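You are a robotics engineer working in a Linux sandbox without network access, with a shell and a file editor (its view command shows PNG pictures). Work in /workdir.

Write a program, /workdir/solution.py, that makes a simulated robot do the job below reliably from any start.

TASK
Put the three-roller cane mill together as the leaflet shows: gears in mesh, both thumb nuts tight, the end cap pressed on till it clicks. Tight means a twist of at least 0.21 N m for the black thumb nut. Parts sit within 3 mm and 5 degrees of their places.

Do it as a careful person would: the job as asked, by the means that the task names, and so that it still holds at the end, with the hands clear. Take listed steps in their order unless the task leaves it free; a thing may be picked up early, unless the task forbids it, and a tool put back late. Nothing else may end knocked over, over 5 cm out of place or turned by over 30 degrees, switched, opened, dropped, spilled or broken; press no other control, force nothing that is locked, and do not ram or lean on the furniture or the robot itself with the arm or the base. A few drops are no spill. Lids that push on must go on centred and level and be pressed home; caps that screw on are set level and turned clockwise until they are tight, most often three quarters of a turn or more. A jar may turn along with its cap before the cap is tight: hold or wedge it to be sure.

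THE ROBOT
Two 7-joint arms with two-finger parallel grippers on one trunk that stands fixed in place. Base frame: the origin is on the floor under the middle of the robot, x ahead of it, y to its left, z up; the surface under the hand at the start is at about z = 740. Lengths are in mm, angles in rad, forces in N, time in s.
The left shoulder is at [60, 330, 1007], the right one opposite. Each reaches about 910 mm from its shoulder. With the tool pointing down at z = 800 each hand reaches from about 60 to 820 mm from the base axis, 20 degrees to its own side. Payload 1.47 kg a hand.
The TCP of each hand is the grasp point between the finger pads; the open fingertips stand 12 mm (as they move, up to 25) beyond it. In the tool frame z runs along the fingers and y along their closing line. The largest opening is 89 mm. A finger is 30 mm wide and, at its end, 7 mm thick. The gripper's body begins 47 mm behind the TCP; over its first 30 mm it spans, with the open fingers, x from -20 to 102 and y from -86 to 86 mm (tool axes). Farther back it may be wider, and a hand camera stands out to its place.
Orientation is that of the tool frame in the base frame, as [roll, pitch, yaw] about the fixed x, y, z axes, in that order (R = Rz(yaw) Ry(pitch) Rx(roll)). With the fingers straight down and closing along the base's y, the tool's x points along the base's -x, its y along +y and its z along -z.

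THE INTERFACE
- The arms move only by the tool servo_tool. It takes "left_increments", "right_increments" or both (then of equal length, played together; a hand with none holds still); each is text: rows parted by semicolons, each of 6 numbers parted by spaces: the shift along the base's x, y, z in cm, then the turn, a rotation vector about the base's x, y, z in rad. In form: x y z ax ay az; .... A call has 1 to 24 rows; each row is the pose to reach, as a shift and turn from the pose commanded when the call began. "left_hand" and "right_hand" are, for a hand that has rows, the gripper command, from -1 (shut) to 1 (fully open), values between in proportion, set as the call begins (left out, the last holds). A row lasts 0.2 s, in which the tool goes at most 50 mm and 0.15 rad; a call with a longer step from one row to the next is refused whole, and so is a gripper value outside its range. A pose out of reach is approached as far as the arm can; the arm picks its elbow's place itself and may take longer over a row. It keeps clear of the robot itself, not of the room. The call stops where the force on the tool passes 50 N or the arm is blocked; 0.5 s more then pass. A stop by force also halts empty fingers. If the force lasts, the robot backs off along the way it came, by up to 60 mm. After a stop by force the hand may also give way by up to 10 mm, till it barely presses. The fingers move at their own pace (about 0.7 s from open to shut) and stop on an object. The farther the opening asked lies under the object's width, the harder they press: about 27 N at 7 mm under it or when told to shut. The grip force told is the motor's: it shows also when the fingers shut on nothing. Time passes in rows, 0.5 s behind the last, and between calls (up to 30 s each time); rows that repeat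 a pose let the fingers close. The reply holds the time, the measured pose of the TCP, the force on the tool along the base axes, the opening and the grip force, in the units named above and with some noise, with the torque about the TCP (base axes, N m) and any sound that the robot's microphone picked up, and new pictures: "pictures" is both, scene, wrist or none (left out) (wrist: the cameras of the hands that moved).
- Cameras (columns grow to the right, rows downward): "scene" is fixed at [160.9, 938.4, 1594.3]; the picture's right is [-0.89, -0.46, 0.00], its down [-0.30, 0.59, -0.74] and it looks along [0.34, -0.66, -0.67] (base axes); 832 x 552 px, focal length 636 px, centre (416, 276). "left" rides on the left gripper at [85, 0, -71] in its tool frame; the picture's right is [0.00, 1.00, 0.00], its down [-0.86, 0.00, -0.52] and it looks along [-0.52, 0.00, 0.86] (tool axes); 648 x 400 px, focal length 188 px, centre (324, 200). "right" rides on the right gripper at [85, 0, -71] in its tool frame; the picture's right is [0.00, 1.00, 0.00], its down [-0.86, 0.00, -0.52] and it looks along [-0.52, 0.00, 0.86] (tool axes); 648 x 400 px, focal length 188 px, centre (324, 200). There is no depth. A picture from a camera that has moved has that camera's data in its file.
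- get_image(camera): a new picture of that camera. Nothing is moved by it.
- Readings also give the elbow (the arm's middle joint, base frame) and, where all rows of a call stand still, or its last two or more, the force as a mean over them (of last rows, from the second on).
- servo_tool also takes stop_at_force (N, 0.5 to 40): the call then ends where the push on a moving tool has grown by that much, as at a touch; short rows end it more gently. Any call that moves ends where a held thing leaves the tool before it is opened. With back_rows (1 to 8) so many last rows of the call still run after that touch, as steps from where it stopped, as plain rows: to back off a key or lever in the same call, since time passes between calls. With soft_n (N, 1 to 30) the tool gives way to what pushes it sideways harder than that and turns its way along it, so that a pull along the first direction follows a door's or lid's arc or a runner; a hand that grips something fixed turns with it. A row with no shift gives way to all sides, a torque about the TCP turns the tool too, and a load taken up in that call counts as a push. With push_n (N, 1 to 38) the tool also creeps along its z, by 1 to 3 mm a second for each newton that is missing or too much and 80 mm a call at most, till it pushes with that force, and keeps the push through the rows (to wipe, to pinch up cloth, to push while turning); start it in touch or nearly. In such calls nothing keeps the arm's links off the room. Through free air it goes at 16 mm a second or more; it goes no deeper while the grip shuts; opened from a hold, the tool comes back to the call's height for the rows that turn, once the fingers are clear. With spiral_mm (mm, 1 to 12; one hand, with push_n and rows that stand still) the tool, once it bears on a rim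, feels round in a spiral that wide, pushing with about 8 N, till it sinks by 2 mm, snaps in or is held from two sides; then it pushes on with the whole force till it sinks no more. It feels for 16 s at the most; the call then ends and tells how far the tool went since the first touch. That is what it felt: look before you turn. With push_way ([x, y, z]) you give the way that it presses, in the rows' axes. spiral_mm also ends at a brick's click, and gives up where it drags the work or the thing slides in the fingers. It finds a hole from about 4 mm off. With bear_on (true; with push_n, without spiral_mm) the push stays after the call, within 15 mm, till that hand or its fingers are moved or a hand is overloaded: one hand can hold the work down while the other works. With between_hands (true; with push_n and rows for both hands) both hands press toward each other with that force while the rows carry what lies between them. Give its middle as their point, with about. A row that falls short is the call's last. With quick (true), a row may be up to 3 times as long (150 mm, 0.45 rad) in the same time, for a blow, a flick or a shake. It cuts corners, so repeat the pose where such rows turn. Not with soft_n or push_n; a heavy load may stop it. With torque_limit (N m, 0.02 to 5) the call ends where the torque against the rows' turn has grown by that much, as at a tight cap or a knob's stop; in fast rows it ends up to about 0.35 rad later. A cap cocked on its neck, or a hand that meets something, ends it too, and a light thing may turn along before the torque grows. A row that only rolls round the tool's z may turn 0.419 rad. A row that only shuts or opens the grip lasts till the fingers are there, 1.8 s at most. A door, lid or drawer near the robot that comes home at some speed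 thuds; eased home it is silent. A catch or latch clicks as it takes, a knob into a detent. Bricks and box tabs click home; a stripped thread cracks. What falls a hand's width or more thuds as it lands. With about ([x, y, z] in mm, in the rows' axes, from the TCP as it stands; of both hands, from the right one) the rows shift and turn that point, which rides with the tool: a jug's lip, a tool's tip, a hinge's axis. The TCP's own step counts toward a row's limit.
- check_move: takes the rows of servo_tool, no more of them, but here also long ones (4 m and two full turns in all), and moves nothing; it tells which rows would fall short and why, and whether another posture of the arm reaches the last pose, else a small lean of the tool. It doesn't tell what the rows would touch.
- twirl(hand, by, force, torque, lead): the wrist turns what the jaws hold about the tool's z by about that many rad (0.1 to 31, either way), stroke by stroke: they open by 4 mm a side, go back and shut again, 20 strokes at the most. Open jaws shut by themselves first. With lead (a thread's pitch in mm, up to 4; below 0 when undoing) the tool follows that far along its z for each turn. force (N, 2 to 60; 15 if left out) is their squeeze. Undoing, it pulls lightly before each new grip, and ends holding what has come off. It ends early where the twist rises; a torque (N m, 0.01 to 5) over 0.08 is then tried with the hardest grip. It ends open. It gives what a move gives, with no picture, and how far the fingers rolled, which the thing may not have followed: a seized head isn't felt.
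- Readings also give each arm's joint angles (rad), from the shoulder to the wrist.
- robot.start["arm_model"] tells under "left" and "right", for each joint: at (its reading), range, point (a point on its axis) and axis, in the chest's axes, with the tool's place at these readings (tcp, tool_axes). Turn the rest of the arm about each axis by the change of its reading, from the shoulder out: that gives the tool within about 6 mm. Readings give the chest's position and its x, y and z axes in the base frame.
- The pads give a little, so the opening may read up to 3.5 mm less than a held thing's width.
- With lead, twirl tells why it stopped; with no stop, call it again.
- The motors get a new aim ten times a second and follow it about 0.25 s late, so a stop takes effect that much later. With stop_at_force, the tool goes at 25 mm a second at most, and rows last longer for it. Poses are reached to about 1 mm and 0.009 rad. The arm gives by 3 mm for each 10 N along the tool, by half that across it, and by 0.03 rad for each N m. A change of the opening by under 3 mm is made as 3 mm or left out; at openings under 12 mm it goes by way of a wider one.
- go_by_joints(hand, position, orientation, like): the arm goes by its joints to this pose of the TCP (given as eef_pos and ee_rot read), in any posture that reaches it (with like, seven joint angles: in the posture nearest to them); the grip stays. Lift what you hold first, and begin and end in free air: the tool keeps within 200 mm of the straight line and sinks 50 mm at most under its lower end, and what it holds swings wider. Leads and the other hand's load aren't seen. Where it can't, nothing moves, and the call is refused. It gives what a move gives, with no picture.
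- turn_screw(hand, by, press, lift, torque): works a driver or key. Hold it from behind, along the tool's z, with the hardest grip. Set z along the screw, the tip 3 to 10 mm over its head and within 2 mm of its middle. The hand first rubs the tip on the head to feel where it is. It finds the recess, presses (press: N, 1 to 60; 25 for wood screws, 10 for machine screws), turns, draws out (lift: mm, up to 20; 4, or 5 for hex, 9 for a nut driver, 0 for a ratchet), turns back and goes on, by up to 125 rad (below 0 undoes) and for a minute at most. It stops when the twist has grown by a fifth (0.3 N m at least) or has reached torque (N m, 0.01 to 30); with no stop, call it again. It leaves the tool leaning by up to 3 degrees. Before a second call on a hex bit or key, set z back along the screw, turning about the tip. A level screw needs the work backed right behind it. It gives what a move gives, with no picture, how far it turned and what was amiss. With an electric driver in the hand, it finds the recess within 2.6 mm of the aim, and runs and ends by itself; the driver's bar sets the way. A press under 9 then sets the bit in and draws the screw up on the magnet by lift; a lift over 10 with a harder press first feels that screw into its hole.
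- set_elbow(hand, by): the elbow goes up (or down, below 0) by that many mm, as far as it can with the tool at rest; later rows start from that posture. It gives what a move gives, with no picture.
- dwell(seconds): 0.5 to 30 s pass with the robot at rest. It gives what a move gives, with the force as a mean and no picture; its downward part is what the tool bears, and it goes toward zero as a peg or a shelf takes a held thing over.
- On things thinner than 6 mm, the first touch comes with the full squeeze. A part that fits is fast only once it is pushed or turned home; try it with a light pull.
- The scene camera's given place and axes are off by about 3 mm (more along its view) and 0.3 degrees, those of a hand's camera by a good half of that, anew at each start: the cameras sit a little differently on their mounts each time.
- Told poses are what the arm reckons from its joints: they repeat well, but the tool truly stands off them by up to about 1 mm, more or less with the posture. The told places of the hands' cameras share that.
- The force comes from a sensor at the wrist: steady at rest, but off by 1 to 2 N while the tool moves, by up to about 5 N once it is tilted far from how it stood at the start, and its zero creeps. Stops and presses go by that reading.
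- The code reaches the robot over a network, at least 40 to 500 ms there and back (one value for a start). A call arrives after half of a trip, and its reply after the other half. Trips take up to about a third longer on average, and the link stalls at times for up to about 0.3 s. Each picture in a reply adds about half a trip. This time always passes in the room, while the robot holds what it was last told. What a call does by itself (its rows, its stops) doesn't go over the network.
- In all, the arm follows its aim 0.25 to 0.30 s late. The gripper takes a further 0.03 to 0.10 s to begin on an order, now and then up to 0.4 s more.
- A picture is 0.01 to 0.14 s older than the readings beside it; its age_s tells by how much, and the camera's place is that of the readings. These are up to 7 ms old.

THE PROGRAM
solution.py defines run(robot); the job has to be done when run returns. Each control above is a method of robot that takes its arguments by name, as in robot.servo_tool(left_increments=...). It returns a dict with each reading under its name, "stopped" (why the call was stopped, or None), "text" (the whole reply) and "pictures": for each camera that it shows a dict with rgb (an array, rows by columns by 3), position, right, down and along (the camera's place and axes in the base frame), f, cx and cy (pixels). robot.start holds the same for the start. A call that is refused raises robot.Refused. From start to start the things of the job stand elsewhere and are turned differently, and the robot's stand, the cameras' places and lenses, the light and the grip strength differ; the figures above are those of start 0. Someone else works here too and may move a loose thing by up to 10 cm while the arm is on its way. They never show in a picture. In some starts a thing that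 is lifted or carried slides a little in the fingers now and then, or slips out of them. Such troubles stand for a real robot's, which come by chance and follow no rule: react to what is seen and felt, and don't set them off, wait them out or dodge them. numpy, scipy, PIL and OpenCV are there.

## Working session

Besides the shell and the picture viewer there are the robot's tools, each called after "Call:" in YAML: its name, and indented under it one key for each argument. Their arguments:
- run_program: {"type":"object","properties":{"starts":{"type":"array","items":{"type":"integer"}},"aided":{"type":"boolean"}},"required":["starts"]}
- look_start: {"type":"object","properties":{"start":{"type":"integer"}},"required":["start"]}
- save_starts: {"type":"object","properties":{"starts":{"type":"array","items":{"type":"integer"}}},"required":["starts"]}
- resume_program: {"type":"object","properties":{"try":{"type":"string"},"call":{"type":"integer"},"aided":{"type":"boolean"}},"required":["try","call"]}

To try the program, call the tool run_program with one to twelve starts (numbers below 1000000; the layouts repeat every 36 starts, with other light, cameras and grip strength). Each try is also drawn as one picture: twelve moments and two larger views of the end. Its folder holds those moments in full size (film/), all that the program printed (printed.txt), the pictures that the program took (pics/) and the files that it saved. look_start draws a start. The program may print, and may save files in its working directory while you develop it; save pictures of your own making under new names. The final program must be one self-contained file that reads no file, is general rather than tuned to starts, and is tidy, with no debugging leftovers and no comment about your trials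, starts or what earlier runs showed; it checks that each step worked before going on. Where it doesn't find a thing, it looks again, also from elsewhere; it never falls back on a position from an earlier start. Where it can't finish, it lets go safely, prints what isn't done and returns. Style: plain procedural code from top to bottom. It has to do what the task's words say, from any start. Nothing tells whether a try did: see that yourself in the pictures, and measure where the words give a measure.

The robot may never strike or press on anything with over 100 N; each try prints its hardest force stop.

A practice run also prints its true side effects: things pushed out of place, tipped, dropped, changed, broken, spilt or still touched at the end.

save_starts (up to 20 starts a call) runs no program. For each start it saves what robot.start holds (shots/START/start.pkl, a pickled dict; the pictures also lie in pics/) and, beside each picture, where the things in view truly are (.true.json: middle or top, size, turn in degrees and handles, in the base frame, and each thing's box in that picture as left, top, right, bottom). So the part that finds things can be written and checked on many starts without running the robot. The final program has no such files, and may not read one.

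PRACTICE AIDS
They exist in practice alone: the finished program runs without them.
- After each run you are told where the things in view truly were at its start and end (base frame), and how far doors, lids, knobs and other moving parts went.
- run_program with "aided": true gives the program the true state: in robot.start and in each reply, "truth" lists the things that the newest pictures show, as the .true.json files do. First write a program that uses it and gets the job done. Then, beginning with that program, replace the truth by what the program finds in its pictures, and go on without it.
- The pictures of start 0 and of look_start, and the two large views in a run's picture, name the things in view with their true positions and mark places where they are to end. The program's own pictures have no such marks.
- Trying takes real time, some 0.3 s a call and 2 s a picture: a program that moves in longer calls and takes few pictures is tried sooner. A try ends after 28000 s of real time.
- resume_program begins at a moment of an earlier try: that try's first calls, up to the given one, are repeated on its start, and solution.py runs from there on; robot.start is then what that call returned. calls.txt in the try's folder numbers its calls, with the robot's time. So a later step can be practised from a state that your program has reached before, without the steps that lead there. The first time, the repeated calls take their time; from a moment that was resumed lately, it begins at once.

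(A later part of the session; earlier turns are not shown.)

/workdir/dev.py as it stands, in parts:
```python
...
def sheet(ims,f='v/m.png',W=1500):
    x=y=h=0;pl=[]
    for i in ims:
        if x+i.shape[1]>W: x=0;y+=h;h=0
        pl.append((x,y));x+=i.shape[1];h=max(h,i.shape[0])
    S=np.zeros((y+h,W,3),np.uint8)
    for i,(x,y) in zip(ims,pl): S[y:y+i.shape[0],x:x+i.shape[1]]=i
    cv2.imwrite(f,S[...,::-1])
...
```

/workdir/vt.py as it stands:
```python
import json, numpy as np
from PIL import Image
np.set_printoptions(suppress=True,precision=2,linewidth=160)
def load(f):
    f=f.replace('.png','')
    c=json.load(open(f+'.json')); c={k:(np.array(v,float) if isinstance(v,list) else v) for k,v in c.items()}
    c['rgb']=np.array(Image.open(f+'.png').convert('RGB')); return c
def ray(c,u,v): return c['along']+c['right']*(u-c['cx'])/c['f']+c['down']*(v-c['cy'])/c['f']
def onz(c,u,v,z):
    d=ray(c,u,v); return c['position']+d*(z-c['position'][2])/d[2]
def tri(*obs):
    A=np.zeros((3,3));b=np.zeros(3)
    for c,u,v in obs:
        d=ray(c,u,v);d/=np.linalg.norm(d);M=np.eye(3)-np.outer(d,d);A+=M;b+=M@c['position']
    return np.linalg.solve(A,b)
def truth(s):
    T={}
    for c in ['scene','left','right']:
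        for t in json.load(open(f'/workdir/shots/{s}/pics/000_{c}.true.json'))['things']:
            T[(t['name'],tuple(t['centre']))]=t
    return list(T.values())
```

Call:
run_program:
  starts: [100,101,102,103,104,105,106,107,108,109]

```text
start 100: the program ran to its end; ended at 1320 s after 388 calls; force stops 0; side effects: none; picture: runs/035_start100/film.png
truly, at the start (base frame, mm): red mill bed middle [410.0, 179.0, 798.0], turned -90.0 degrees; pale short roller middle [675.0, 412.0, 799.0], turned -162.0 degrees; brass bush middle [347.0, 423.0, 751.0], turned -117.0 degrees; yellow gear middle [689.0, -227.0, 746.0], turned -131.0 degrees; dark long roller middle [570.0, 112.0, 810.0], turned 162.0 degrees; brass bush middle [235.0, 139.0, 751.0], turned -131.0 degrees; yellow gear middle [522.0, -82.0, 746.0], turned 39.0 degrees; pale short roller middle [267.0, 414.0, 799.0], turned -4.0 degrees; brass bush middle [503.0, 144.0, 751.0], turned -77.0 degrees; yellow gear middle [604.0, -18.0, 746.0], turned -90.0 degrees; aluminium pillar middle [353.0, 490.0, 777.0], turned 11.0 degrees; aluminium pillar middle [606.0, 333.0, 777.0], turned -177.0 degrees; red bridge plate middle [314.0, 185.0, 747.0], turned -94.0 degrees; mill crank middle [414.0, -130.0, 771.0], turned -115.0 degrees; black thumb nut middle [284.0, -12.0, 747.0], turned 45.0 degrees; black thumb nut middle [331.0, -79.0, 747.0], turned 169.0 degrees
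truly, at the end (base frame, mm): red mill bed middle [410.0, 179.0, 798.0], turned -90.0 degrees; pale short roller middle [410.0, 132.0, 816.0], turned -165.0 degrees; yellow gear middle [410.0, 178.0, 863.0], turned -89.0 degrees; dark long roller middle [410.0, 179.0, 827.0], turned -179.0 degrees; yellow gear middle [411.0, 227.0, 863.0], turned 14.0 degrees; pale short roller middle [410.0, 227.0, 815.0], turned 15.0 degrees; yellow gear middle [410.0, 131.0, 863.0], turned -75.0 degrees; aluminium pillar middle [410.0, 297.0, 797.0], turned 12.0 degrees; aluminium pillar middle [410.0, 62.0, 797.0], turned 153.0 degrees; red bridge plate middle [410.0, 179.0, 841.0], turned -90.0 degrees; mill crank middle [412.0, 118.0, 897.0], turned -89.0 degrees; black thumb nut middle [410.0, 297.0, 855.0], turned 149.0 degrees; black thumb nut middle [410.0, 61.0, 855.0], turned -122.0 degrees; green end cap middle [410.0, 177.0, 897.0], turned -52.0 degrees; wooden roller holder middle [510.0, 450.0, 749.0], turned -90.0 degrees
The mill is together.

start 101: the program ran to its end; ended at 2566 s after 770 calls; force stops 0; side effects: none; picture: runs/035_start101/film.png
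truly, at the start (base frame, mm): red mill bed middle [631.0, 216.0, 798.0], turned -89.0 degrees; pale short roller middle [625.0, 655.0, 799.0], turned 86.0 degrees; brass bush middle [770.0, 227.0, 751.0], turned -9.0 degrees; yellow gear middle [557.0, -191.0, 746.0], turned 161.0 degrees; dark long roller middle [770.0, 446.0, 810.0], turned -160.0 degrees; brass bush middle [520.0, 613.0, 751.0], turned -156.0 degrees; yellow gear middle [709.0, -77.0, 746.0], turned 6.0 degrees; pale short roller middle [594.0, 530.0, 799.0], turned 141.0 degrees; brass bush middle [823.0, 572.0, 751.0], turned 150.0 degrees; yellow gear middle [761.0, -196.0, 746.0], turned 102.0 degrees; aluminium pillar middle [447.0, 316.0, 777.0], turned 121.0 degrees; aluminium pillar middle [454.0, 550.0, 777.0], turned 61.0 degrees; red bridge plate middle [540.0, 288.0, 747.0], turned -90.0 degrees; mill crank middle [555.0, 28.0, 767.0], turned 8.0 degrees; black thumb nut middle [736.0, 90.0, 747.0], turned -31.0 degrees; black thumb nut middle [652.0, -177.0, 747.0], turned 1.0 degrees
truly, at the end (base frame, mm): red mill bed middle [631.0, 216.0, 798.0], turned -89.0 degrees; pale short roller middle [631.0, 264.0, 815.0], turned 16.0 degrees; yellow gear middle [631.0, 168.0, 863.0], turned -164.0 degrees; dark long roller middle [631.0, 216.0, 827.0], turned 2.0 degrees; yellow gear middle [630.0, 216.0, 863.0], turned 1.0 degrees; pale short roller middle [631.0, 168.0, 816.0], turned 105.0 degrees; brass bush middle [631.0, 264.0, 846.0], turned -130.0 degrees; yellow gear middle [631.0, 264.0, 863.0], turned 105.0 degrees; aluminium pillar middle [630.0, 334.0, 797.0], turned 122.0 degrees; aluminium pillar middle [633.0, 99.0, 797.0], turned 2.0 degrees; red bridge plate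 middle [631.0, 217.0, 841.0], turned -89.0 degrees; mill crank middle [632.0, 157.0, 897.0], turned -88.0 degrees; black thumb nut middle [629.0, 334.0, 855.0], turned 16.0 degrees; black thumb nut middle [633.0, 98.0, 855.0], turned 95.0 degrees; green end cap middle [630.0, 216.0, 897.0], turned 156.0 degrees; wooden roller holder middle [710.0, 550.0, 749.0], turned -90.0 degrees
Trying again: the dark roller slipped out of the fingers
Trying again: the bush slipped out of the fingers
Trying again: the fingers missed the bush
Trying again: the bush slipped out of the fingers
Trying again: the nut can be neither taken nor slid
Trying again: the nut can be neither taken nor slid
Trying again: the nut can be neither taken nor slid
Trying again: the nut can be neither taken nor slid
Trying again: the nut can be neither taken nor slid
Trying again: the nut is not where it was
Trying again: the gear slipped out of the fingers
The mill is together.

start 102: the program ran to its end; ended at 1406 s after 427 calls; force stops 0; side effects: none; picture: runs/035_start102/film.png
truly, at the start (base frame, mm): red mill bed middle [530.0, 131.0, 798.0], turned 165.0 degrees; pale short roller middle [316.0, 489.0, 799.0], turned 64.0 degrees; brass bush middle [694.0, 462.0, 751.0], turned -62.0 degrees; yellow gear middle [662.0, -136.0, 746.0], turned 12.0 degrees; dark long roller middle [630.0, 300.0, 810.0], turned -176.0 degrees; brass bush middle [405.0, 501.0, 751.0], turned -29.0 degrees; yellow gear middle [534.0, -349.0, 746.0], turned -151.0 degrees; pale short roller middle [654.0, 385.0, 799.0], turned 77.0 degrees; brass bush middle [320.0, 561.0, 751.0], turned -126.0 degrees; yellow gear middle [346.0, -73.0, 746.0], turned 57.0 degrees; aluminium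 pillar middle [463.0, 536.0, 777.0], turned -107.0 degrees; aluminium pillar middle [507.0, 655.0, 777.0], turned -36.0 degrees; red bridge plate middle [319.0, 280.0, 747.0], turned -79.0 degrees; mill crank middle [498.0, -89.0, 767.0], turned -7.0 degrees; black thumb nut middle [741.0, -192.0, 747.0], turned 86.0 degrees; black thumb nut middle [285.0, 66.0, 747.0], turned 150.0 degrees
truly, at the end (base frame, mm): red mill bed middle [530.0, 131.0, 798.0], turned 165.0 degrees; pale short roller middle [484.0, 143.0, 815.0], turned 1.0 degrees; brass bush middle [484.0, 143.0, 846.0], turned -122.0 degrees; yellow gear middle [577.0, 120.0, 863.0], turned 0.0 degrees; dark long roller middle [530.0, 131.0, 827.0], turned 166.0 degrees; brass bush middle [530.0, 131.0, 846.0], turned -72.0 degrees; yellow gear middle [531.0, 131.0, 863.0], turned -13.0 degrees; pale short roller middle [577.0, 119.0, 815.0], turned 90.0 degrees; brass bush middle [577.0, 119.0, 846.0], turned 129.0 degrees; yellow gear middle [484.0, 143.0, 863.0], turned 90.0 degrees; aluminium pillar middle [416.0, 160.0, 797.0], turned -151.0 degrees; aluminium pillar middle [644.0, 101.0, 797.0], turned -111.0 degrees; red bridge plate middle [530.0, 131.0, 841.0], turned -15.0 degrees; mill crank middle [588.0, 116.0, 897.0], turned -14.0 degrees; black thumb nut middle [416.0, 161.0, 855.0], turned 162.0 degrees; black thumb nut middle [644.0, 101.0, 855.0], turned -134.0 degrees
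Trying again: the plate is not where it was
The mill is together.

start 103: the program ran to its end; ended at 1596 s after 514 calls; force stops 0; side effects: none; picture: runs/035_start103/film.png
truly, at the start (base frame, mm): red mill bed middle [590.0, 250.0, 798.0], turned -90.0 degrees; pale short roller middle [777.0, 729.0, 763.0], turned 153.0 degrees; brass bush middle [381.0, 530.0, 751.0], turned -72.0 degrees; yellow gear middle [762.0, 145.0, 746.0], turned 113.0 degrees; dark long roller middle [566.0, 576.0, 810.0], turned 26.0 degrees; brass bush middle [790.0, 320.0, 751.0], turned 141.0 degrees; yellow gear middle [688.0, -41.0, 746.0], turned 98.0 degrees; pale short roller middle [508.0, 452.0, 799.0], turned -50.0 degrees; brass bush middle [418.0, 661.0, 751.0], turned -68.0 degrees; yellow gear middle [642.0, 47.0, 746.0], turned 114.0 degrees; aluminium pillar middle [391.0, 228.0, 777.0], turned 26.0 degrees; aluminium pillar middle [441.0, 507.0, 777.0], turned -177.0 degrees; red bridge plate middle [465.0, 250.0, 747.0], turned -90.0 degrees; mill crank middle [482.0, -40.0, 771.0], turned -66.0 degrees; black thumb nut middle [390.0, 132.0, 747.0], turned -117.0 degrees; black thumb nut middle [628.0, -173.0, 747.0], turned 74.0 degrees
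truly, at the end (base frame, mm): red mill bed middle [590.0, 250.0, 798.0], turned -90.0 degrees; pale short roller middle [590.0, 298.0, 816.0], turned 15.0 degrees; yellow gear middle [590.0, 201.0, 863.0], turned 15.0 degrees; dark long roller middle [590.0, 249.0, 827.0], turned 0.0 degrees; brass bush middle [590.0, 297.0, 846.0], turned 118.0 degrees; yellow gear middle [590.0, 249.0, 863.0], turned 90.0 degrees; pale short roller middle [590.0, 201.0, 815.0], turned -75.0 degrees; yellow gear middle [590.0, 298.0, 863.0], turned 105.0 degrees; aluminium pillar middle [590.0, 132.0, 797.0], turned 26.0 degrees; aluminium pillar middle [589.0, 368.0, 797.0], turned -177.0 degrees; red bridge plate middle [589.0, 249.0, 841.0], turned -90.0 degrees; mill crank middle [591.0, 189.0, 897.0], turned -90.0 degrees; black thumb nut middle [590.0, 132.0, 855.0], turned -44.0 degrees; black thumb nut middle [590.0, 368.0, 855.0], turned -149.0 degrees; green end cap middle [591.0, 248.0, 897.0], turned 152.0 degrees; wooden roller holder middle [689.0, 562.0, 749.0], turned -115.0 degrees
Trying again: the bush is not where it was
The mill is together.

start 104: the program ran to its end; ended at 1418 s after 444 calls; force stops 0; side effects: none; picture: runs/035_start104/film.png
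truly, at the start (base frame, mm): red mill bed middle [529.0, 265.0, 798.0], turned -96.0 degrees; pale short roller middle [511.0, 701.0, 799.0], turned 175.0 degrees; brass bush middle [341.0, 268.0, 751.0], turned 142.0 degrees; yellow gear middle [660.0, 210.0, 746.0], turned 61.0 degrees; dark long roller middle [409.0, 530.0, 810.0], turned -156.0 degrees; brass bush middle [390.0, 458.0, 751.0], turned 161.0 degrees; yellow gear middle [583.0, -207.0, 746.0], turned -81.0 degrees; pale short roller middle [721.0, 570.0, 799.0], turned -16.0 degrees; brass bush middle [466.0, 642.0, 751.0], turned 81.0 degrees; yellow gear middle [381.0, 88.0, 746.0], turned 132.0 degrees; aluminium pillar middle [715.0, 369.0, 777.0], turned -165.0 degrees; aluminium pillar middle [540.0, 456.0, 777.0], turned -47.0 degrees; red bridge plate middle [418.0, 279.0, 747.0], turned -95.0 degrees; mill crank middle [518.0, -37.0, 771.0], turned -111.0 degrees; black thumb nut middle [690.0, 101.0, 747.0], turned 99.0 degrees; black thumb nut middle [685.0, -39.0, 747.0], turned -67.0 degrees
truly, at the end (base frame, mm): red mill bed middle [529.0, 265.0, 798.0], turned -96.0 degrees; pale short roller middle [525.0, 217.0, 816.0], turned 99.0 degrees; yellow gear middle [525.0, 217.0, 863.0], turned 9.0 degrees; dark long roller middle [530.0, 264.0, 827.0], turned 174.0 degrees; brass bush middle [525.0, 217.0, 846.0], turned 141.0 degrees; yellow gear middle [530.0, 263.0, 863.0], turned -96.0 degrees; pale short roller middle [534.0, 312.0, 815.0], turned -80.0 degrees; yellow gear middle [534.0, 312.0, 863.0], turned 99.0 degrees; aluminium pillar middle [518.0, 147.0, 797.0], turned 159.0 degrees; red bridge plate middle [529.0, 264.0, 841.0], turned -95.0 degrees; mill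 crank middle [525.0, 204.0, 897.0], turned -96.0 degrees; black thumb nut middle [518.0, 147.0, 855.0], turned 161.0 degrees; black thumb nut middle [541.0, 382.0, 855.0], turned 58.0 degrees; green end cap middle [531.0, 263.0, 897.0], turned -90.0 degrees; wooden roller holder middle [610.0, 550.0, 749.0], turned -90.0 degrees
The mill is together.

start 105: the program ran to its end; ended at 1371 s after 403 calls; force stops 0; side effects: none; picture: runs/035_start105/film.png
truly, at the start (base frame, mm): red mill bed middle [581.0, 293.0, 798.0], turned -92.0 degrees; pale short roller middle [465.0, 595.0, 799.0], turned -110.0 degrees; brass bush middle [680.0, 370.0, 751.0], turned -79.0 degrees; yellow gear middle [721.0, 149.0, 746.0], turned 24.0 degrees; dark long roller middle [566.0, 514.0, 810.0], turned 71.0 degrees; brass bush middle [594.0, 772.0, 751.0], turned -104.0 degrees; yellow gear middle [697.0, -122.0, 746.0], turned -14.0 degrees; pale short roller middle [382.0, 393.0, 799.0], turned -8.0 degrees; brass bush middle [539.0, 659.0, 751.0], turned 51.0 degrees; yellow gear middle [570.0, -138.0, 746.0], turned 31.0 degrees; aluminium pillar middle [555.0, 587.0, 777.0], turned -137.0 degrees; aluminium pillar middle [433.0, 527.0, 777.0], turned 43.0 degrees; red bridge plate middle [453.0, 306.0, 747.0], turned -93.0 degrees; mill crank middle [396.0, 77.0, 767.0], turned -95.0 degrees; black thumb nut middle [479.0, 93.0, 747.0], turned 28.0 degrees; black thumb nut middle [565.0, 63.0, 747.0], turned 139.0 degrees
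truly, at the end (base frame, mm): red mill bed middle [581.0, 293.0, 798.0], turned -92.0 degrees; pale short roller middle [580.0, 246.0, 815.0], turned -166.0 degrees; brass bush middle [583.0, 342.0, 846.0], turned -124.0 degrees; yellow gear middle [584.0, 341.0, 863.0], turned 103.0 degrees; dark long roller middle [581.0, 293.0, 827.0], turned 0.0 degrees; yellow gear middle [581.0, 293.0, 863.0], turned -1.0 degrees; pale short roller middle [583.0, 342.0, 816.0], turned 13.0 degrees; yellow gear middle [580.0, 246.0, 863.0], turned 13.0 degrees; aluminium pillar middle [585.0, 411.0, 797.0], turned -109.0 degrees; aluminium pillar middle [578.0, 176.0, 797.0], turned -4.0 degrees; red bridge plate middle [581.0, 294.0, 841.0], turned -92.0 degrees; mill crank middle [581.0, 234.0, 897.0], turned -90.0 degrees; black thumb nut middle [577.0, 175.0, 855.0], turned 117.0 degrees; black thumb nut middle [584.0, 411.0, 855.0], turned -137.0 degrees; green end cap middle [582.0, 292.0, 897.0], turned -67.0 degrees; wooden roller holder middle [660.0, 600.0, 749.0], turned -90.0 degrees
The mill is together.

start 106: the program ran to its end; ended at 1743 s after 511 calls; force stops 0; side effects: none; picture: runs/035_start106/film.png
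truly, at the start (base frame, mm): red mill bed middle [609.0, 279.0, 798.0], turned 133.0 degrees; pale short roller middle [498.0, 670.0, 799.0], turned 131.0 degrees; brass bush middle [483.0, 456.0, 751.0], turned -76.0 degrees; yellow gear middle [670.0, 25.0, 746.0], turned 44.0 degrees; dark long roller middle [767.0, 573.0, 810.0], turned 55.0 degrees; brass bush middle [387.0, 612.0, 751.0], turned -89.0 degrees; yellow gear middle [503.0, -236.0, 746.0], turned 176.0 degrees; pale short roller middle [508.0, 542.0, 799.0], turned -63.0 degrees; brass bush middle [404.0, 498.0, 751.0], turned 88.0 degrees; yellow gear middle [800.0, -133.0, 746.0], turned -130.0 degrees; aluminium pillar middle [332.0, 343.0, 777.0], turned -23.0 degrees; aluminium pillar middle [439.0, 590.0, 777.0], turned 99.0 degrees; red bridge plate middle [402.0, 320.0, 747.0], turned -83.0 degrees; mill crank middle [548.0, -70.0, 767.0], turned 64.0 degrees; black thumb nut middle [377.0, -48.0, 747.0], turned -20.0 degrees; black thumb nut middle [589.0, 77.0, 747.0], turned -139.0 degrees
truly, at the end (base frame, mm): red mill bed middle [609.0, 278.0, 798.0], turned 133.0 degrees; pale short roller middle [642.0, 244.0, 815.0], turned 58.0 degrees; yellow gear middle [576.0, 314.0, 863.0], turned 148.0 degrees; dark long roller middle [609.0, 278.0, 827.0], turned 43.0 degrees; yellow gear middle [642.0, 243.0, 863.0], turned -122.0 degrees; pale short roller middle [576.0, 313.0, 815.0], turned 148.0 degrees; yellow gear middle [609.0, 278.0, 863.0], turned -137.0 degrees; aluminium pillar middle [528.0, 364.0, 797.0], turned -46.0 degrees; red bridge plate middle [608.0, 278.0, 841.0], turned -47.0 degrees; mill crank middle [650.0, 234.0, 897.0], turned -47.0 degrees; black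 thumb nut middle [528.0, 365.0, 855.0], turned 131.0 degrees; black thumb nut middle [689.0, 192.0, 855.0], turned -79.0 degrees; green end cap middle [610.0, 278.0, 897.0], turned -124.0 degrees; wooden roller holder middle [610.0, 550.0, 749.0], turned -90.0 degrees
Trying again: the pale roller slipped out of the fingers
Trying again: the pale roller slipped out of the fingers
The mill is together.

start 107: the program ran to its end; ended at 1519 s after 476 calls; force stops 0; side effects: none; picture: runs/035_start107/film.png
truly, at the start (base frame, mm): red mill bed middle [589.0, 206.0, 798.0], turned -92.0 degrees; pale short roller middle [432.0, 443.0, 799.0], turned -105.0 degrees; brass bush middle [562.0, 437.0, 751.0], turned -16.0 degrees; yellow gear middle [404.0, 27.0, 746.0], turned 116.0 degrees; dark long roller middle [542.0, 554.0, 810.0], turned 43.0 degrees; brass bush middle [724.0, 461.0, 751.0], turned 170.0 degrees; yellow gear middle [767.0, -29.0, 746.0], turned -68.0 degrees; pale short roller middle [760.0, 167.0, 799.0], turned 86.0 degrees; brass bush middle [736.0, 253.0, 751.0], turned -150.0 degrees; yellow gear middle [757.0, -179.0, 746.0], turned -82.0 degrees; aluminium pillar middle [677.0, 257.0, 777.0], turned -163.0 degrees; aluminium pillar middle [498.0, 421.0, 777.0], turned 50.0 degrees; red bridge plate middle [435.0, 254.0, 747.0], turned -73.0 degrees; mill crank middle [621.0, -83.0, 767.0], turned 89.0 degrees; black thumb nut middle [494.0, -21.0, 747.0], turned -91.0 degrees; black thumb nut middle [428.0, -102.0, 747.0], turned -102.0 degrees
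truly, at the end (base frame, mm): red mill bed middle [589.0, 206.0, 798.0], turned -92.0 degrees; pale short roller middle [588.0, 158.0, 816.0], turned -167.0 degrees; yellow gear middle [591.0, 254.0, 863.0], turned -165.0 degrees; dark long roller middle [589.0, 206.0, 827.0], turned -2.0 degrees; yellow gear middle [588.0, 158.0, 863.0], turned -77.0 degrees; pale short roller middle [591.0, 253.0, 815.0], turned 13.0 degrees; yellow gear middle [589.0, 205.0, 863.0], turned -92.0 degrees; aluminium pillar middle [594.0, 324.0, 797.0], turned 163.0 degrees; aluminium pillar middle [585.0, 88.0, 797.0], turned 17.0 degrees; red bridge plate middle [589.0, 206.0, 841.0], turned -93.0 degrees; mill crank middle [587.0, 146.0, 897.0], turned -92.0 degrees; black thumb nut middle [585.0, 88.0, 855.0], turned -16.0 degrees; green end cap middle [589.0, 205.0, 897.0], turned 21.0 degrees; wooden roller holder middle [660.0, 500.0, 749.0], turned -90.0 degrees
Trying again: the bush slipped out of the fingers
Trying again: the nut slipped out of the fingers
The mill is together.

start 108: the program ran to its end; ended at 1963 s after 534 calls; force stops 0; side effects: none; picture: runs/035_start108/film.png
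truly, at the start (base frame, mm): red mill bed middle [607.0, 176.0, 798.0], turned -87.0 degrees; pale short roller middle [438.0, 569.0, 799.0], turned -66.0 degrees; brass bush middle [535.0, 401.0, 751.0], turned 171.0 degrees; yellow gear middle [462.0, -23.0, 746.0], turned 160.0 degrees; dark long roller middle [519.0, 473.0, 810.0], turned 20.0 degrees; brass bush middle [591.0, 578.0, 751.0], turned -174.0 degrees; yellow gear middle [721.0, -83.0, 746.0], turned 147.0 degrees; pale short roller middle [761.0, 265.0, 799.0], turned 178.0 degrees; brass bush middle [732.0, 488.0, 751.0], turned 123.0 degrees; yellow gear middle [726.0, -236.0, 746.0], turned -122.0 degrees; aluminium pillar middle [518.0, 196.0, 777.0], turned -143.0 degrees; aluminium pillar middle [671.0, 663.0, 777.0], turned -87.0 degrees; red bridge plate middle [399.0, 360.0, 747.0], turned 106.0 degrees; mill crank middle [422.0, 105.0, 767.0], turned 85.0 degrees; black thumb nut middle [484.0, 139.0, 747.0], turned -32.0 degrees; black thumb nut middle [573.0, -127.0, 747.0], turned 101.0 degrees
truly, at the end (base frame, mm): red mill bed middle [607.0, 176.0, 798.0], turned -87.0 degrees; pale short roller middle [610.0, 127.0, 815.0], turned -162.0 degrees; yellow gear middle [605.0, 224.0, 863.0], turned -72.0 degrees; dark long roller middle [607.0, 175.0, 827.0], turned 3.0 degrees; yellow gear middle [608.0, 175.0, 863.0], turned -87.0 degrees; pale short roller middle [605.0, 224.0, 815.0], turned -163.0 degrees; yellow gear middle [609.0, 127.0, 863.0], turned -163.0 degrees; aluminium pillar middle [602.0, 293.0, 797.0], turned -111.0 degrees; aluminium pillar middle [613.0, 58.0, 797.0], turned -149.0 degrees; red bridge plate middle [607.0, 176.0, 841.0], turned 92.0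 degrees; mill crank middle [611.0, 116.0, 897.0], turned -87.0 degrees; black thumb nut middle [601.0, 293.0, 855.0], turned 50.0 degrees; black thumb nut middle [613.0, 58.0, 855.0], turned 147.0 degrees; green end cap middle [608.0, 175.0, 897.0], turned 43.0 degrees; wooden roller holder middle [660.0, 500.0, 749.0], turned -90.0 degrees
Trying again: the pillar is not where it was
Trying again: the pillar slipped out of the fingers
Trying again: the bush slipped out of the fingers
Trying again: the nut is not where it was
Trying again: the gear slipped out of the fingers
The mill is together.

start 109: the program ran to its end; ended at 3276 s after 888 calls; force stops 0; side effects: cm roller2 on the floor; picture: runs/035_start109/film.png
truly, at the start (base frame, mm): red mill bed middle [617.0, 51.0, 798.0], turned -7.0 degrees; pale short roller middle [762.0, 422.0, 799.0], turned -83.0 degrees; brass bush middle [429.0, 478.0, 751.0], turned 146.0 degrees; yellow gear middle [527.0, -240.0, 746.0], turned 17.0 degrees; dark long roller middle [402.0, 313.0, 810.0], turned -85.0 degrees; brass bush middle [383.0, 64.0, 751.0], turned 23.0 degrees; yellow gear middle [657.0, -174.0, 746.0], turned -3.0 degrees; pale short roller middle [551.0, 467.0, 799.0], turned -144.0 degrees; brass bush middle [503.0, 347.0, 751.0], turned 157.0 degrees; yellow gear middle [409.0, -164.0, 746.0], turned -102.0 degrees; aluminium pillar middle [402.0, 553.0, 777.0], turned 7.0 degrees; aluminium pillar middle [588.0, 603.0, 777.0], turned 32.0 degrees; red bridge plate middle [576.0, 210.0, 747.0], turned -173.0 degrees; mill crank middle [540.0, -114.0, 767.0], turned -92.0 degrees; black thumb nut middle [629.0, -345.0, 747.0], turned -180.0 degrees; black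 thumb nut middle [735.0, -271.0, 747.0], turned -6.0 degrees
truly, at the end (base frame, mm): red mill bed middle [617.0, 51.0, 798.0], turned -7.0 degrees; pale short roller middle [569.0, 58.0, 815.0], turned -119.0 degrees; brass bush middle [429.0, 478.0, 751.0], turned 146.0 degrees; yellow gear middle [527.0, -240.0, 746.0], turned 17.0 degrees; dark long roller middle [617.0, 52.0, 826.0], turned -107.0 degrees; brass bush middle [383.0, 64.0, 751.0], turned 23.0 degrees; yellow gear middle [657.0, -174.0, 746.0], turned -3.0 degrees; pale short roller middle [328.0, 487.0, 23.0], turned -98.0 degrees; brass bush middle [503.0, 347.0, 751.0], turned 157.0 degrees; yellow gear middle [409.0, -164.0, 746.0], turned -102.0 degrees; aluminium pillar middle [402.0, 553.0, 777.0], turned 7.0 degrees; aluminium pillar middle [588.0, 603.0, 777.0], turned 32.0 degrees; red bridge plate middle [576.0, 210.0, 747.0], turned -173.0 degrees; mill crank middle [540.0, -114.0, 767.0], turned -92.0 degrees; black thumb nut middle [629.0, -345.0, 747.0], turned -180.0 degrees; black thumb nut middle [735.0, -271.0, 747.0], turned -6.0 degrees
Trying again: the pale roller slipped out of the fingers
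Trying again: no pale roller is found
Trying again: no pale roller is found
Trying again: no pale roller is found
Trying again: no pale roller is found
Trying again: no pale roller is found
Trying again: no pale roller is found
Trying again: no pale roller is found
Trying again: no pale roller is found
Trying again: no pale roller is found
Trying again: no pale roller is found
Trying again: no pale roller is found
Trying again: no pale roller is found
Trying again: no pale roller is found
Trying again: no pale roller is found
Trying again: no pale roller is found
Trying again: no pale roller is found
Not done: a pale roller is not fitted; a pillar is not fitted; a pillar is not fitted; a plate is not fitted; a bush is not fitted; a bush is not fitted; a bush is not fitted; a nut is not fitted; a nut is not fitted; a gear is not fitted; a gear is not fitted; a gear is not fitted; a crank is not fitted; a cap is not fitted.
```

```bash
cd /workdir
ls runs/035_start109 runs/035_start109/film; head -5 runs/035_start109/calls.txt; python -c "
import cv2
print(cv2.imread('runs/035_start109/film.png').shape)"; grep -c twirl runs/035_start10*/calls.txt; grep twirl runs/035_start100/calls.txt
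```

```text
runs/035_start109:
calls.txt
film
film.png
pics
printed.txt
solution.py

runs/035_start109/film:
00_0s.png
01_80s.png
02_144s.png
03_272s.png
04_474s.png
05_805s.png
06_1122s.png
07_1459s.png
08_1813s.png
09_2259s.png
10_2786s.png
11_3276s.png
1 6.8 s servo_tool
2 12.5 s servo_tool
3 13.8 s servo_tool
4 19.8 s servo_tool
5 25.1 s servo_tool
(1000, 1280, 3)
runs/035_start100/calls.txt:6
runs/035_start101/calls.txt:6
runs/035_start102/calls.txt:6
runs/035_start103/calls.txt:6
runs/035_start104/calls.txt:6
runs/035_start105/calls.txt:6
runs/035_start106/calls.txt:6
runs/035_start107/calls.txt:6
runs/035_start108/calls.txt:6
runs/035_start109/calls.txt:0
225 696.7 s twirl
226 758.0 s twirl
227 792.7 s twirl
252 911.8 s twirl
253 974.3 s twirl
254 998.2 s twirl
```

View /workdir/runs/035_start102/film.png

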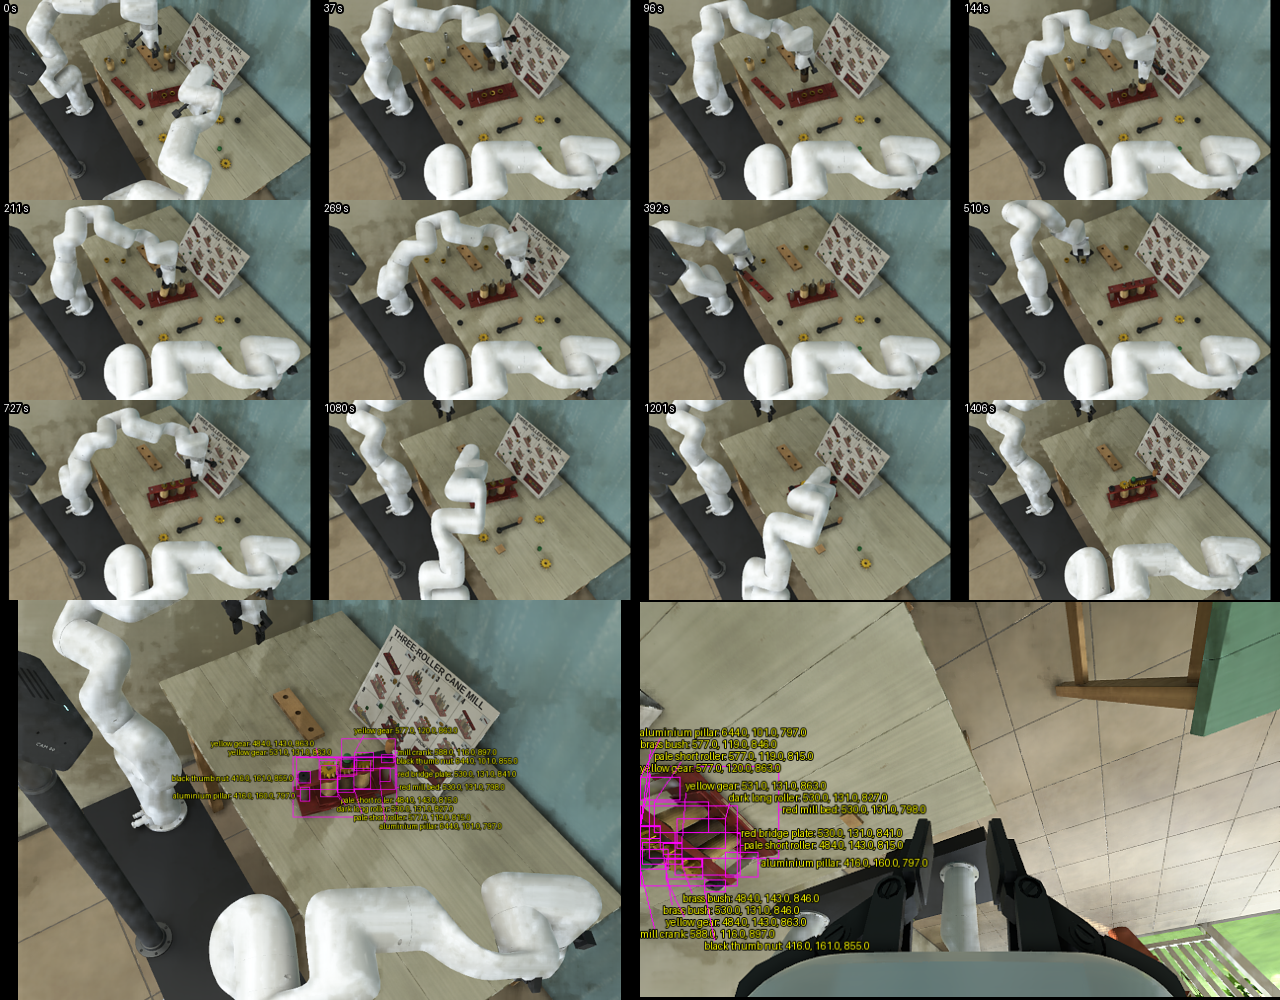

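```bash
cd /workdir; cmp solution.py /tmp/final_035.py && echo same; ls runs | tail -15; ls runs/035_start109 runs/035_start109/film; cat runs/035_start109/printed.txt; ls runs/035_start109/pics | wc -l
```

```text
same
030_start33
031_start5
032_start33
033_start21
034_start13
035_start100
035_start101
035_start102
035_start103
035_start104
035_start105
035_start106
035_start107
035_start108
035_start109
runs/035_start109:
calls.txt
film
film.png
pics
printed.txt
solution.py

runs/035_start109/film:
00_0s.png
01_80s.png
02_144s.png
03_272s.png
04_474s.png
05_805s.png
06_1122s.png
07_1459s.png
08_1813s.png
09_2259s.png
10_2786s.png
11_3276s.png
Trying again: the pale roller slipped out of the fingers
Trying again: no pale roller is found
Trying again: no pale roller is found
Trying again: no pale roller is found
Trying again: no pale roller is found
Trying again: no pale roller is found
Trying again: no pale roller is found
Trying again: no pale roller is found
Trying again: no pale roller is found
Trying again: no pale roller is found
Trying again: no pale roller is found
Trying again: no pale roller is found
Trying again: no pale roller is found
Trying again: no pale roller is found
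Trying again: no pale roller is found
Trying again: no pale roller is found
Trying again: no pale roller is found
Not done: a pale roller is not fitted; a pillar is not fitted; a pillar is not fitted; a plate is not fitted; a bush is not fitted; a bush is not fitted; a bush is not fitted; a nut is not fitted; a nut is not fitted; a gear is not fitted; a gear is not fitted; a gear is not fitted; a crank is not fitted; a cap is not fitted.
752
```

```bash
cd /workdir; cat runs/035_start109/calls.txt | cut -c1-220 | head -80
```

```text
1 6.8 s servo_tool
2 12.5 s servo_tool
3 13.8 s servo_tool
4 19.8 s servo_tool
5 25.1 s servo_tool
6 25.4 s get_image
7 30.4 s servo_tool
8 35.6 s servo_tool
9 36.0 s get_image
10 40.4 s servo_tool
11 40.7 s get_image
12 44.9 s servo_tool
13 45.2 s get_image
14 80.2 s servo_tool
15 80.6 s get_image
16 83.5 s servo_tool
17 85.8 s servo_tool
18 86.1 s get_image
19 91.1 s servo_tool
20 92.4 s servo_tool
21 92.7 s get_image
22 94.5 s servo_tool
23 101.6 s servo_tool
24 101.9 s get_image
25 106.1 s servo_tool
26 106.5 s get_image
27 108.6 s servo_tool
28 111.5 s servo_tool
29 112.9 s servo_tool
30 114.4 s servo_tool
31 114.7 s get_image
32 118.5 s servo_tool
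33 118.8 s get_image
34 125.1 s servo_tool
35 125.7 s get_image
36 129.0 s servo_tool
37 129.3 s get_image
38 133.6 s servo_tool
39 134.8 s servo_tool
40 135.1 s get_image
41 136.9 s servo_tool
42 144.4 s servo_tool
43 147.3 s servo_tool
44 148.7 s servo_tool
45 151.0 s servo_tool
46 156.1 s servo_tool
47 161.4 s servo_tool
48 161.9 s get_image
49 167.1 s servo_tool
50 172.6 s servo_tool
51 172.9 s get_image
52 177.5 s servo_tool
53 177.9 s get_image
54 182.1 s servo_tool
55 182.5 s get_image
56 193.1 s servo_tool
57 197.9 s servo_tool
58 198.2 s get_image
59 202.7 s servo_tool
60 202.9 s get_image
61 207.2 s servo_tool
62 207.6 s get_image
63 213.6 s servo_tool
64 219.3 s servo_tool
65 219.6 s get_image
66 224.2 s servo_tool
67 224.6 s get_image
68 229.2 s servo_tool
69 229.5 s get_image
70 234.6 s servo_tool
71 234.9 s get_image
72 239.9 s servo_tool
73 240.3 s get_image
74 244.4 s servo_tool
75 244.9 s get_image
76 272.1 s servo_tool
77 273.5 s servo_tool
78 273.8 s get_image
79 276.9 s servo_tool
80 277.4 s get_image
```

View /workdir/runs/035_start109/film.png

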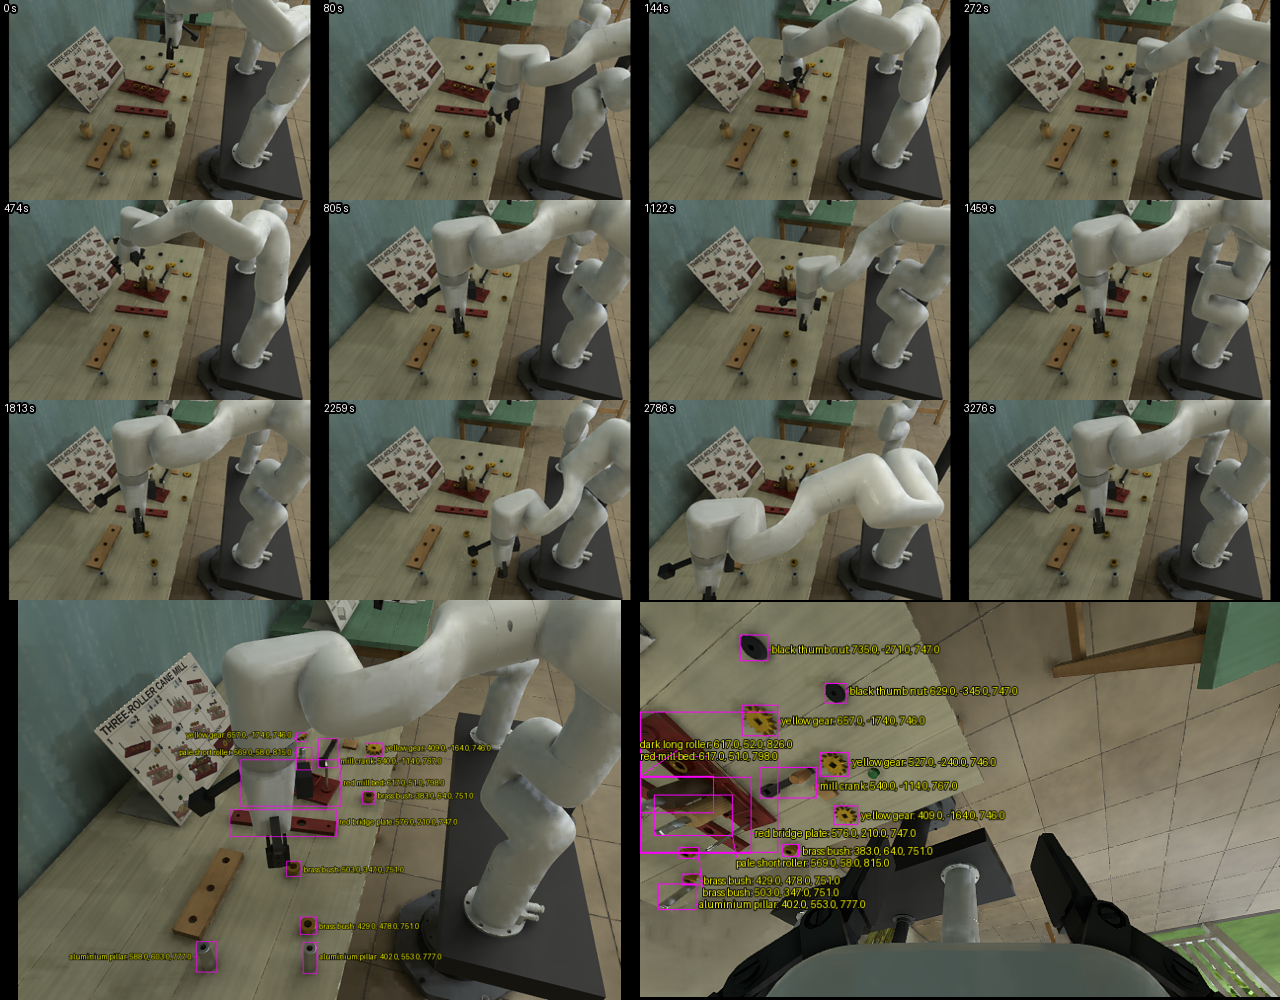

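```bash
cd /workdir; ls runs/035_start109/pics | grep png | head -70 | tr '\n' ' '; echo; cat dev.py | head -60
```

```text
000_left.png 000_right.png 000_scene.png 010_right.png 015_left.png 017_left.png 020_left.png 023_left.png 027_left.png 031_left.png 035_left.png 037_left.png 044_left.png 046_left.png 049_left.png 051_left.png 055_left.png 065_right.png 069_left.png 072_left.png 074_left.png 078_right.png 080_right.png 083_right.png 087_left.png 089_left.png 091_left.png 094_left.png 096_left.png 098_left.png 102_left.png 104_left.png 106_left.png 109_left.png 111_left.png 113_left.png 116_left.png 118_left.png 120_left.png 123_left.png 125_left.png 128_left.png 133_left.png 136_left.png 141_left.png 144_left.png 148_right.png 152_left.png 154_left.png 156_left.png 160_right.png 162_right.png 164_right.png 167_left.png 170_left.png 172_left.png 174_left.png 176_left.png 178_left.png 182_left.png 184_left.png 186_left.png 188_left.png 191_left.png 193_left.png 195_left.png 197_left.png 199_left.png 204_right.png 207_left.png 
# offline harness: loads the program's sources
import os
os.environ['OMP_NUM_THREADS']=os.environ['OPENBLAS_NUM_THREADS']='1'
import glob,pickle,json,time,sys
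from vt import load,truth
for _f in sorted(glob.glob('/workdir/src/*.py')): exec(compile(open(_f).read(),_f,'exec'))
np.set_printoptions(suppress=True,precision=2,linewidth=170)
KIND={'red mill bed':'bed','pale short roller':'pale roller','dark long roller':'dark roller','brass bush':'bush','yellow gear':'gear','aluminium pillar':'pillar','red bridge plate':'plate','mill crank':'crank','black thumb nut':'nut','green end cap':'cap','wooden rest block':'block'}
def setup(s):
    st=pickle.load(open(f'/workdir/shots/{s}/start.pkl','rb'))
    for h in HANDS: learn_arm(h,st); calibrate(h,st['pictures'][h],st)
    return st
def told(pic): return frame(pic['position'],Rotation.from_matrix(np.c_[pic['right'],pic['down'],pic['along']]).as_matrix())
def old_view(pic,h,op,tool=None):
    tool=told(pic)@inv(ARMS[h].get('told mount',ARMS[h]['mount'])) if tool is None else tool
    return dict(make_view(pic,tool@ARMS[h]['mount']),tool=tool,hand=[(hand_screen(op),tool)])
def pview(f,op=88.8):
    return old_view(load(f),'left' if 'left' in f.split('/')[-1] else 'right',op)
def draw(view,bodies,zoom=3,pad=12,full=False):
    P=[project(view,outline(s,p,view)[0]) for s,p in bodies]; P=np.vstack(P+[np.zeros((0,2))])
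    if full or not len(P): lo,hi=np.array([0,0]),view['size']
    else: lo=np.maximum(P.min(0)-pad,0).astype(int);hi=np.minimum(P.max(0)+pad,view['size']).astype(int)
    im=(255*(np.clip(view['image'][lo[1]:hi[1],lo[0]:hi[0]],0,255)/255)**.75).astype(np.uint8); z=min(zoom,1300/im.shape[1]); im=cv2.resize(im,None,fx=z,fy=z,interpolation=cv2.INTER_CUBIC)
    for p in P: 
        q=np.round((p-lo+.5)*z-.5).astype(int); im[max(q[1],0):q[1]+(2 if z>2.5 else 1),max(q[0],0):q[0]+(2 if z>2.5 else 1)]=(0,255,255)
    return im
def sheet(ims,f='v/m.png',W=1500):
    x=y=h=0;pl=[]
    for i in ims:
        if x+i.shape[1]>W: x=0;y+=h;h=0
        pl.append((x,y));x+=i.shape[1];h=max(h,i.shape[0])
    S=np.zeros((y+h,W,3),np.uint8)
    for i,(x,y) in zip(ims,pl): S[y:y+i.shape[0],x:x+i.shape[1]]=i
    cv2.imwrite(f,S[...,::-1])
def ortho(view,z=TABLE,res=1.5,x=(150,1000),y=(-450,900)):
    X,Y=np.meshgrid(np.arange(*x,res),np.arange(*y,res),indexing='ij')
    return sample(view['image'],project(view,np.dstack([X,Y,X*0+z])))
def true_things(s,T=None):
    out=[]
    for t in (T or truth(s)):
        k=KIND[t['name']]; c=np.array(t['centre'],float); y=np.radians(t['yaw'])
        if k=='crank': p=upright(*c,y)@frame(turn=(0,np.radians(t['tilt']),0))@frame((-58,0,-31))
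        elif t['tilt']>45: p=None
        else: p=upright(c[0],c[1],t['foot_top_z'][0],y)
        out.append(dict(kind=k,pose=p,centre=c,yaw=y,tilt=t['tilt']))
    return out
def runviews(run):
    """name -> view, with the dev facts in view['facts']"""
    d=glob.glob(f'/workdir/runs/{run}*')[0] if not os.path.isdir(f'/workdir/runs/{run}') else f'/workdir/runs/{run}'
    facts=[]
    with open(d+'/views.pkl','rb') as f:
        while True:
            try: facts.append(pickle.load(f))
            except EOFError: break
    pics=[p for p in sorted(glob.glob(d+'/pics/*.png'),key=lambda p:int(p.split('/')[-1].split('_')[0])) if '/000_' not in p and 'scene' not in p]
    out={}
    for a,p in zip(facts,pics[len(pics)-len(facts):]):
        h=a['hand']; ARMS.setdefault(h,{}).update({'mount':a['mount']@a['error'],'told mount':a['mount']} if 'error' in a else {'mount':a['mount'],'told mount':frame((85,0,-70.6),a['mount'][:3,:3])})
        v=old_view(load(p),h,a['opening'],a.get('tool')); v['name']=a['name']; v['facts']=a; v['file']=p
        if a['held']: v['hand'].append((SHAPES[a['held']['kind']],v['tool']@a['held']['grip']))
```

```bash
cd /workdir; cat > /tmp/a.py <<'E'
from dev import *
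d='runs/035_start109/pics/'
ims=[]
for n in ['035_left','037_left','044_left','046_left','049_left','051_left','055_left','069_left']:
    im=cv2.imread(d+n+'.png')[...,::-1].copy()
    j=json.load(open(d+n+'.json'))
    print(n,{k:j[k] for k in j if k in('position','along','clock','age_s')})
    cv2.putText(im,n,(5,20),0,.7,(255,255,0),2); ims.append(im)
sheet(ims,W=1300)
E
./py /tmp/a.py; ls runs/035_start109/pics | head -30
```

```text
035_left {'position': [614.5, 50.7, 958.5], 'along': [-0.0584, 0.5172, -0.8539], 'age_s': 0.037}
037_left {'position': [627.4, -34.5, 953.4], 'along': [-0.0694, 0.5281, -0.8463], 'age_s': 0.032}
044_left {'position': [628.3, -33.9, 978.5], 'along': [-0.0724, 0.5328, -0.8431], 'age_s': 0.029}
046_left {'position': [546.5, 42.0, 1017.7], 'along': [-0.0726, 0.5331, -0.843], 'age_s': 0.026}
049_left {'position': [550.1, 466.0, 1000.8], 'along': [-0.3652, 0.3667, -0.8557], 'age_s': 0.032}
051_left {'position': [593.0, 394.5, 964.1], 'along': [-0.2612, 0.4439, -0.8572], 'age_s': 0.034}
055_left {'position': [592.4, 393.9, 913.8], 'along': [-0.2561, 0.4502, -0.8554], 'age_s': 0.03}
069_left {'position': [582.4, 131.3, 1149.4], 'along': [-0.2936, -0.0013, -0.9559], 'age_s': 0.034}
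000_left.json
000_left.png
000_right.json
000_right.png
000_scene.json
000_scene.png
010_right.json
010_right.png
015_left.json
015_left.png
017_left.json
017_left.png
020_left.json
020_left.png
023_left.json
023_left.png
027_left.json
027_left.png
031_left.json
031_left.png
035_left.json
035_left.png
037_left.json
037_left.png
044_left.json
044_left.png
046_left.json
046_left.png
049_left.json
049_left.png
```

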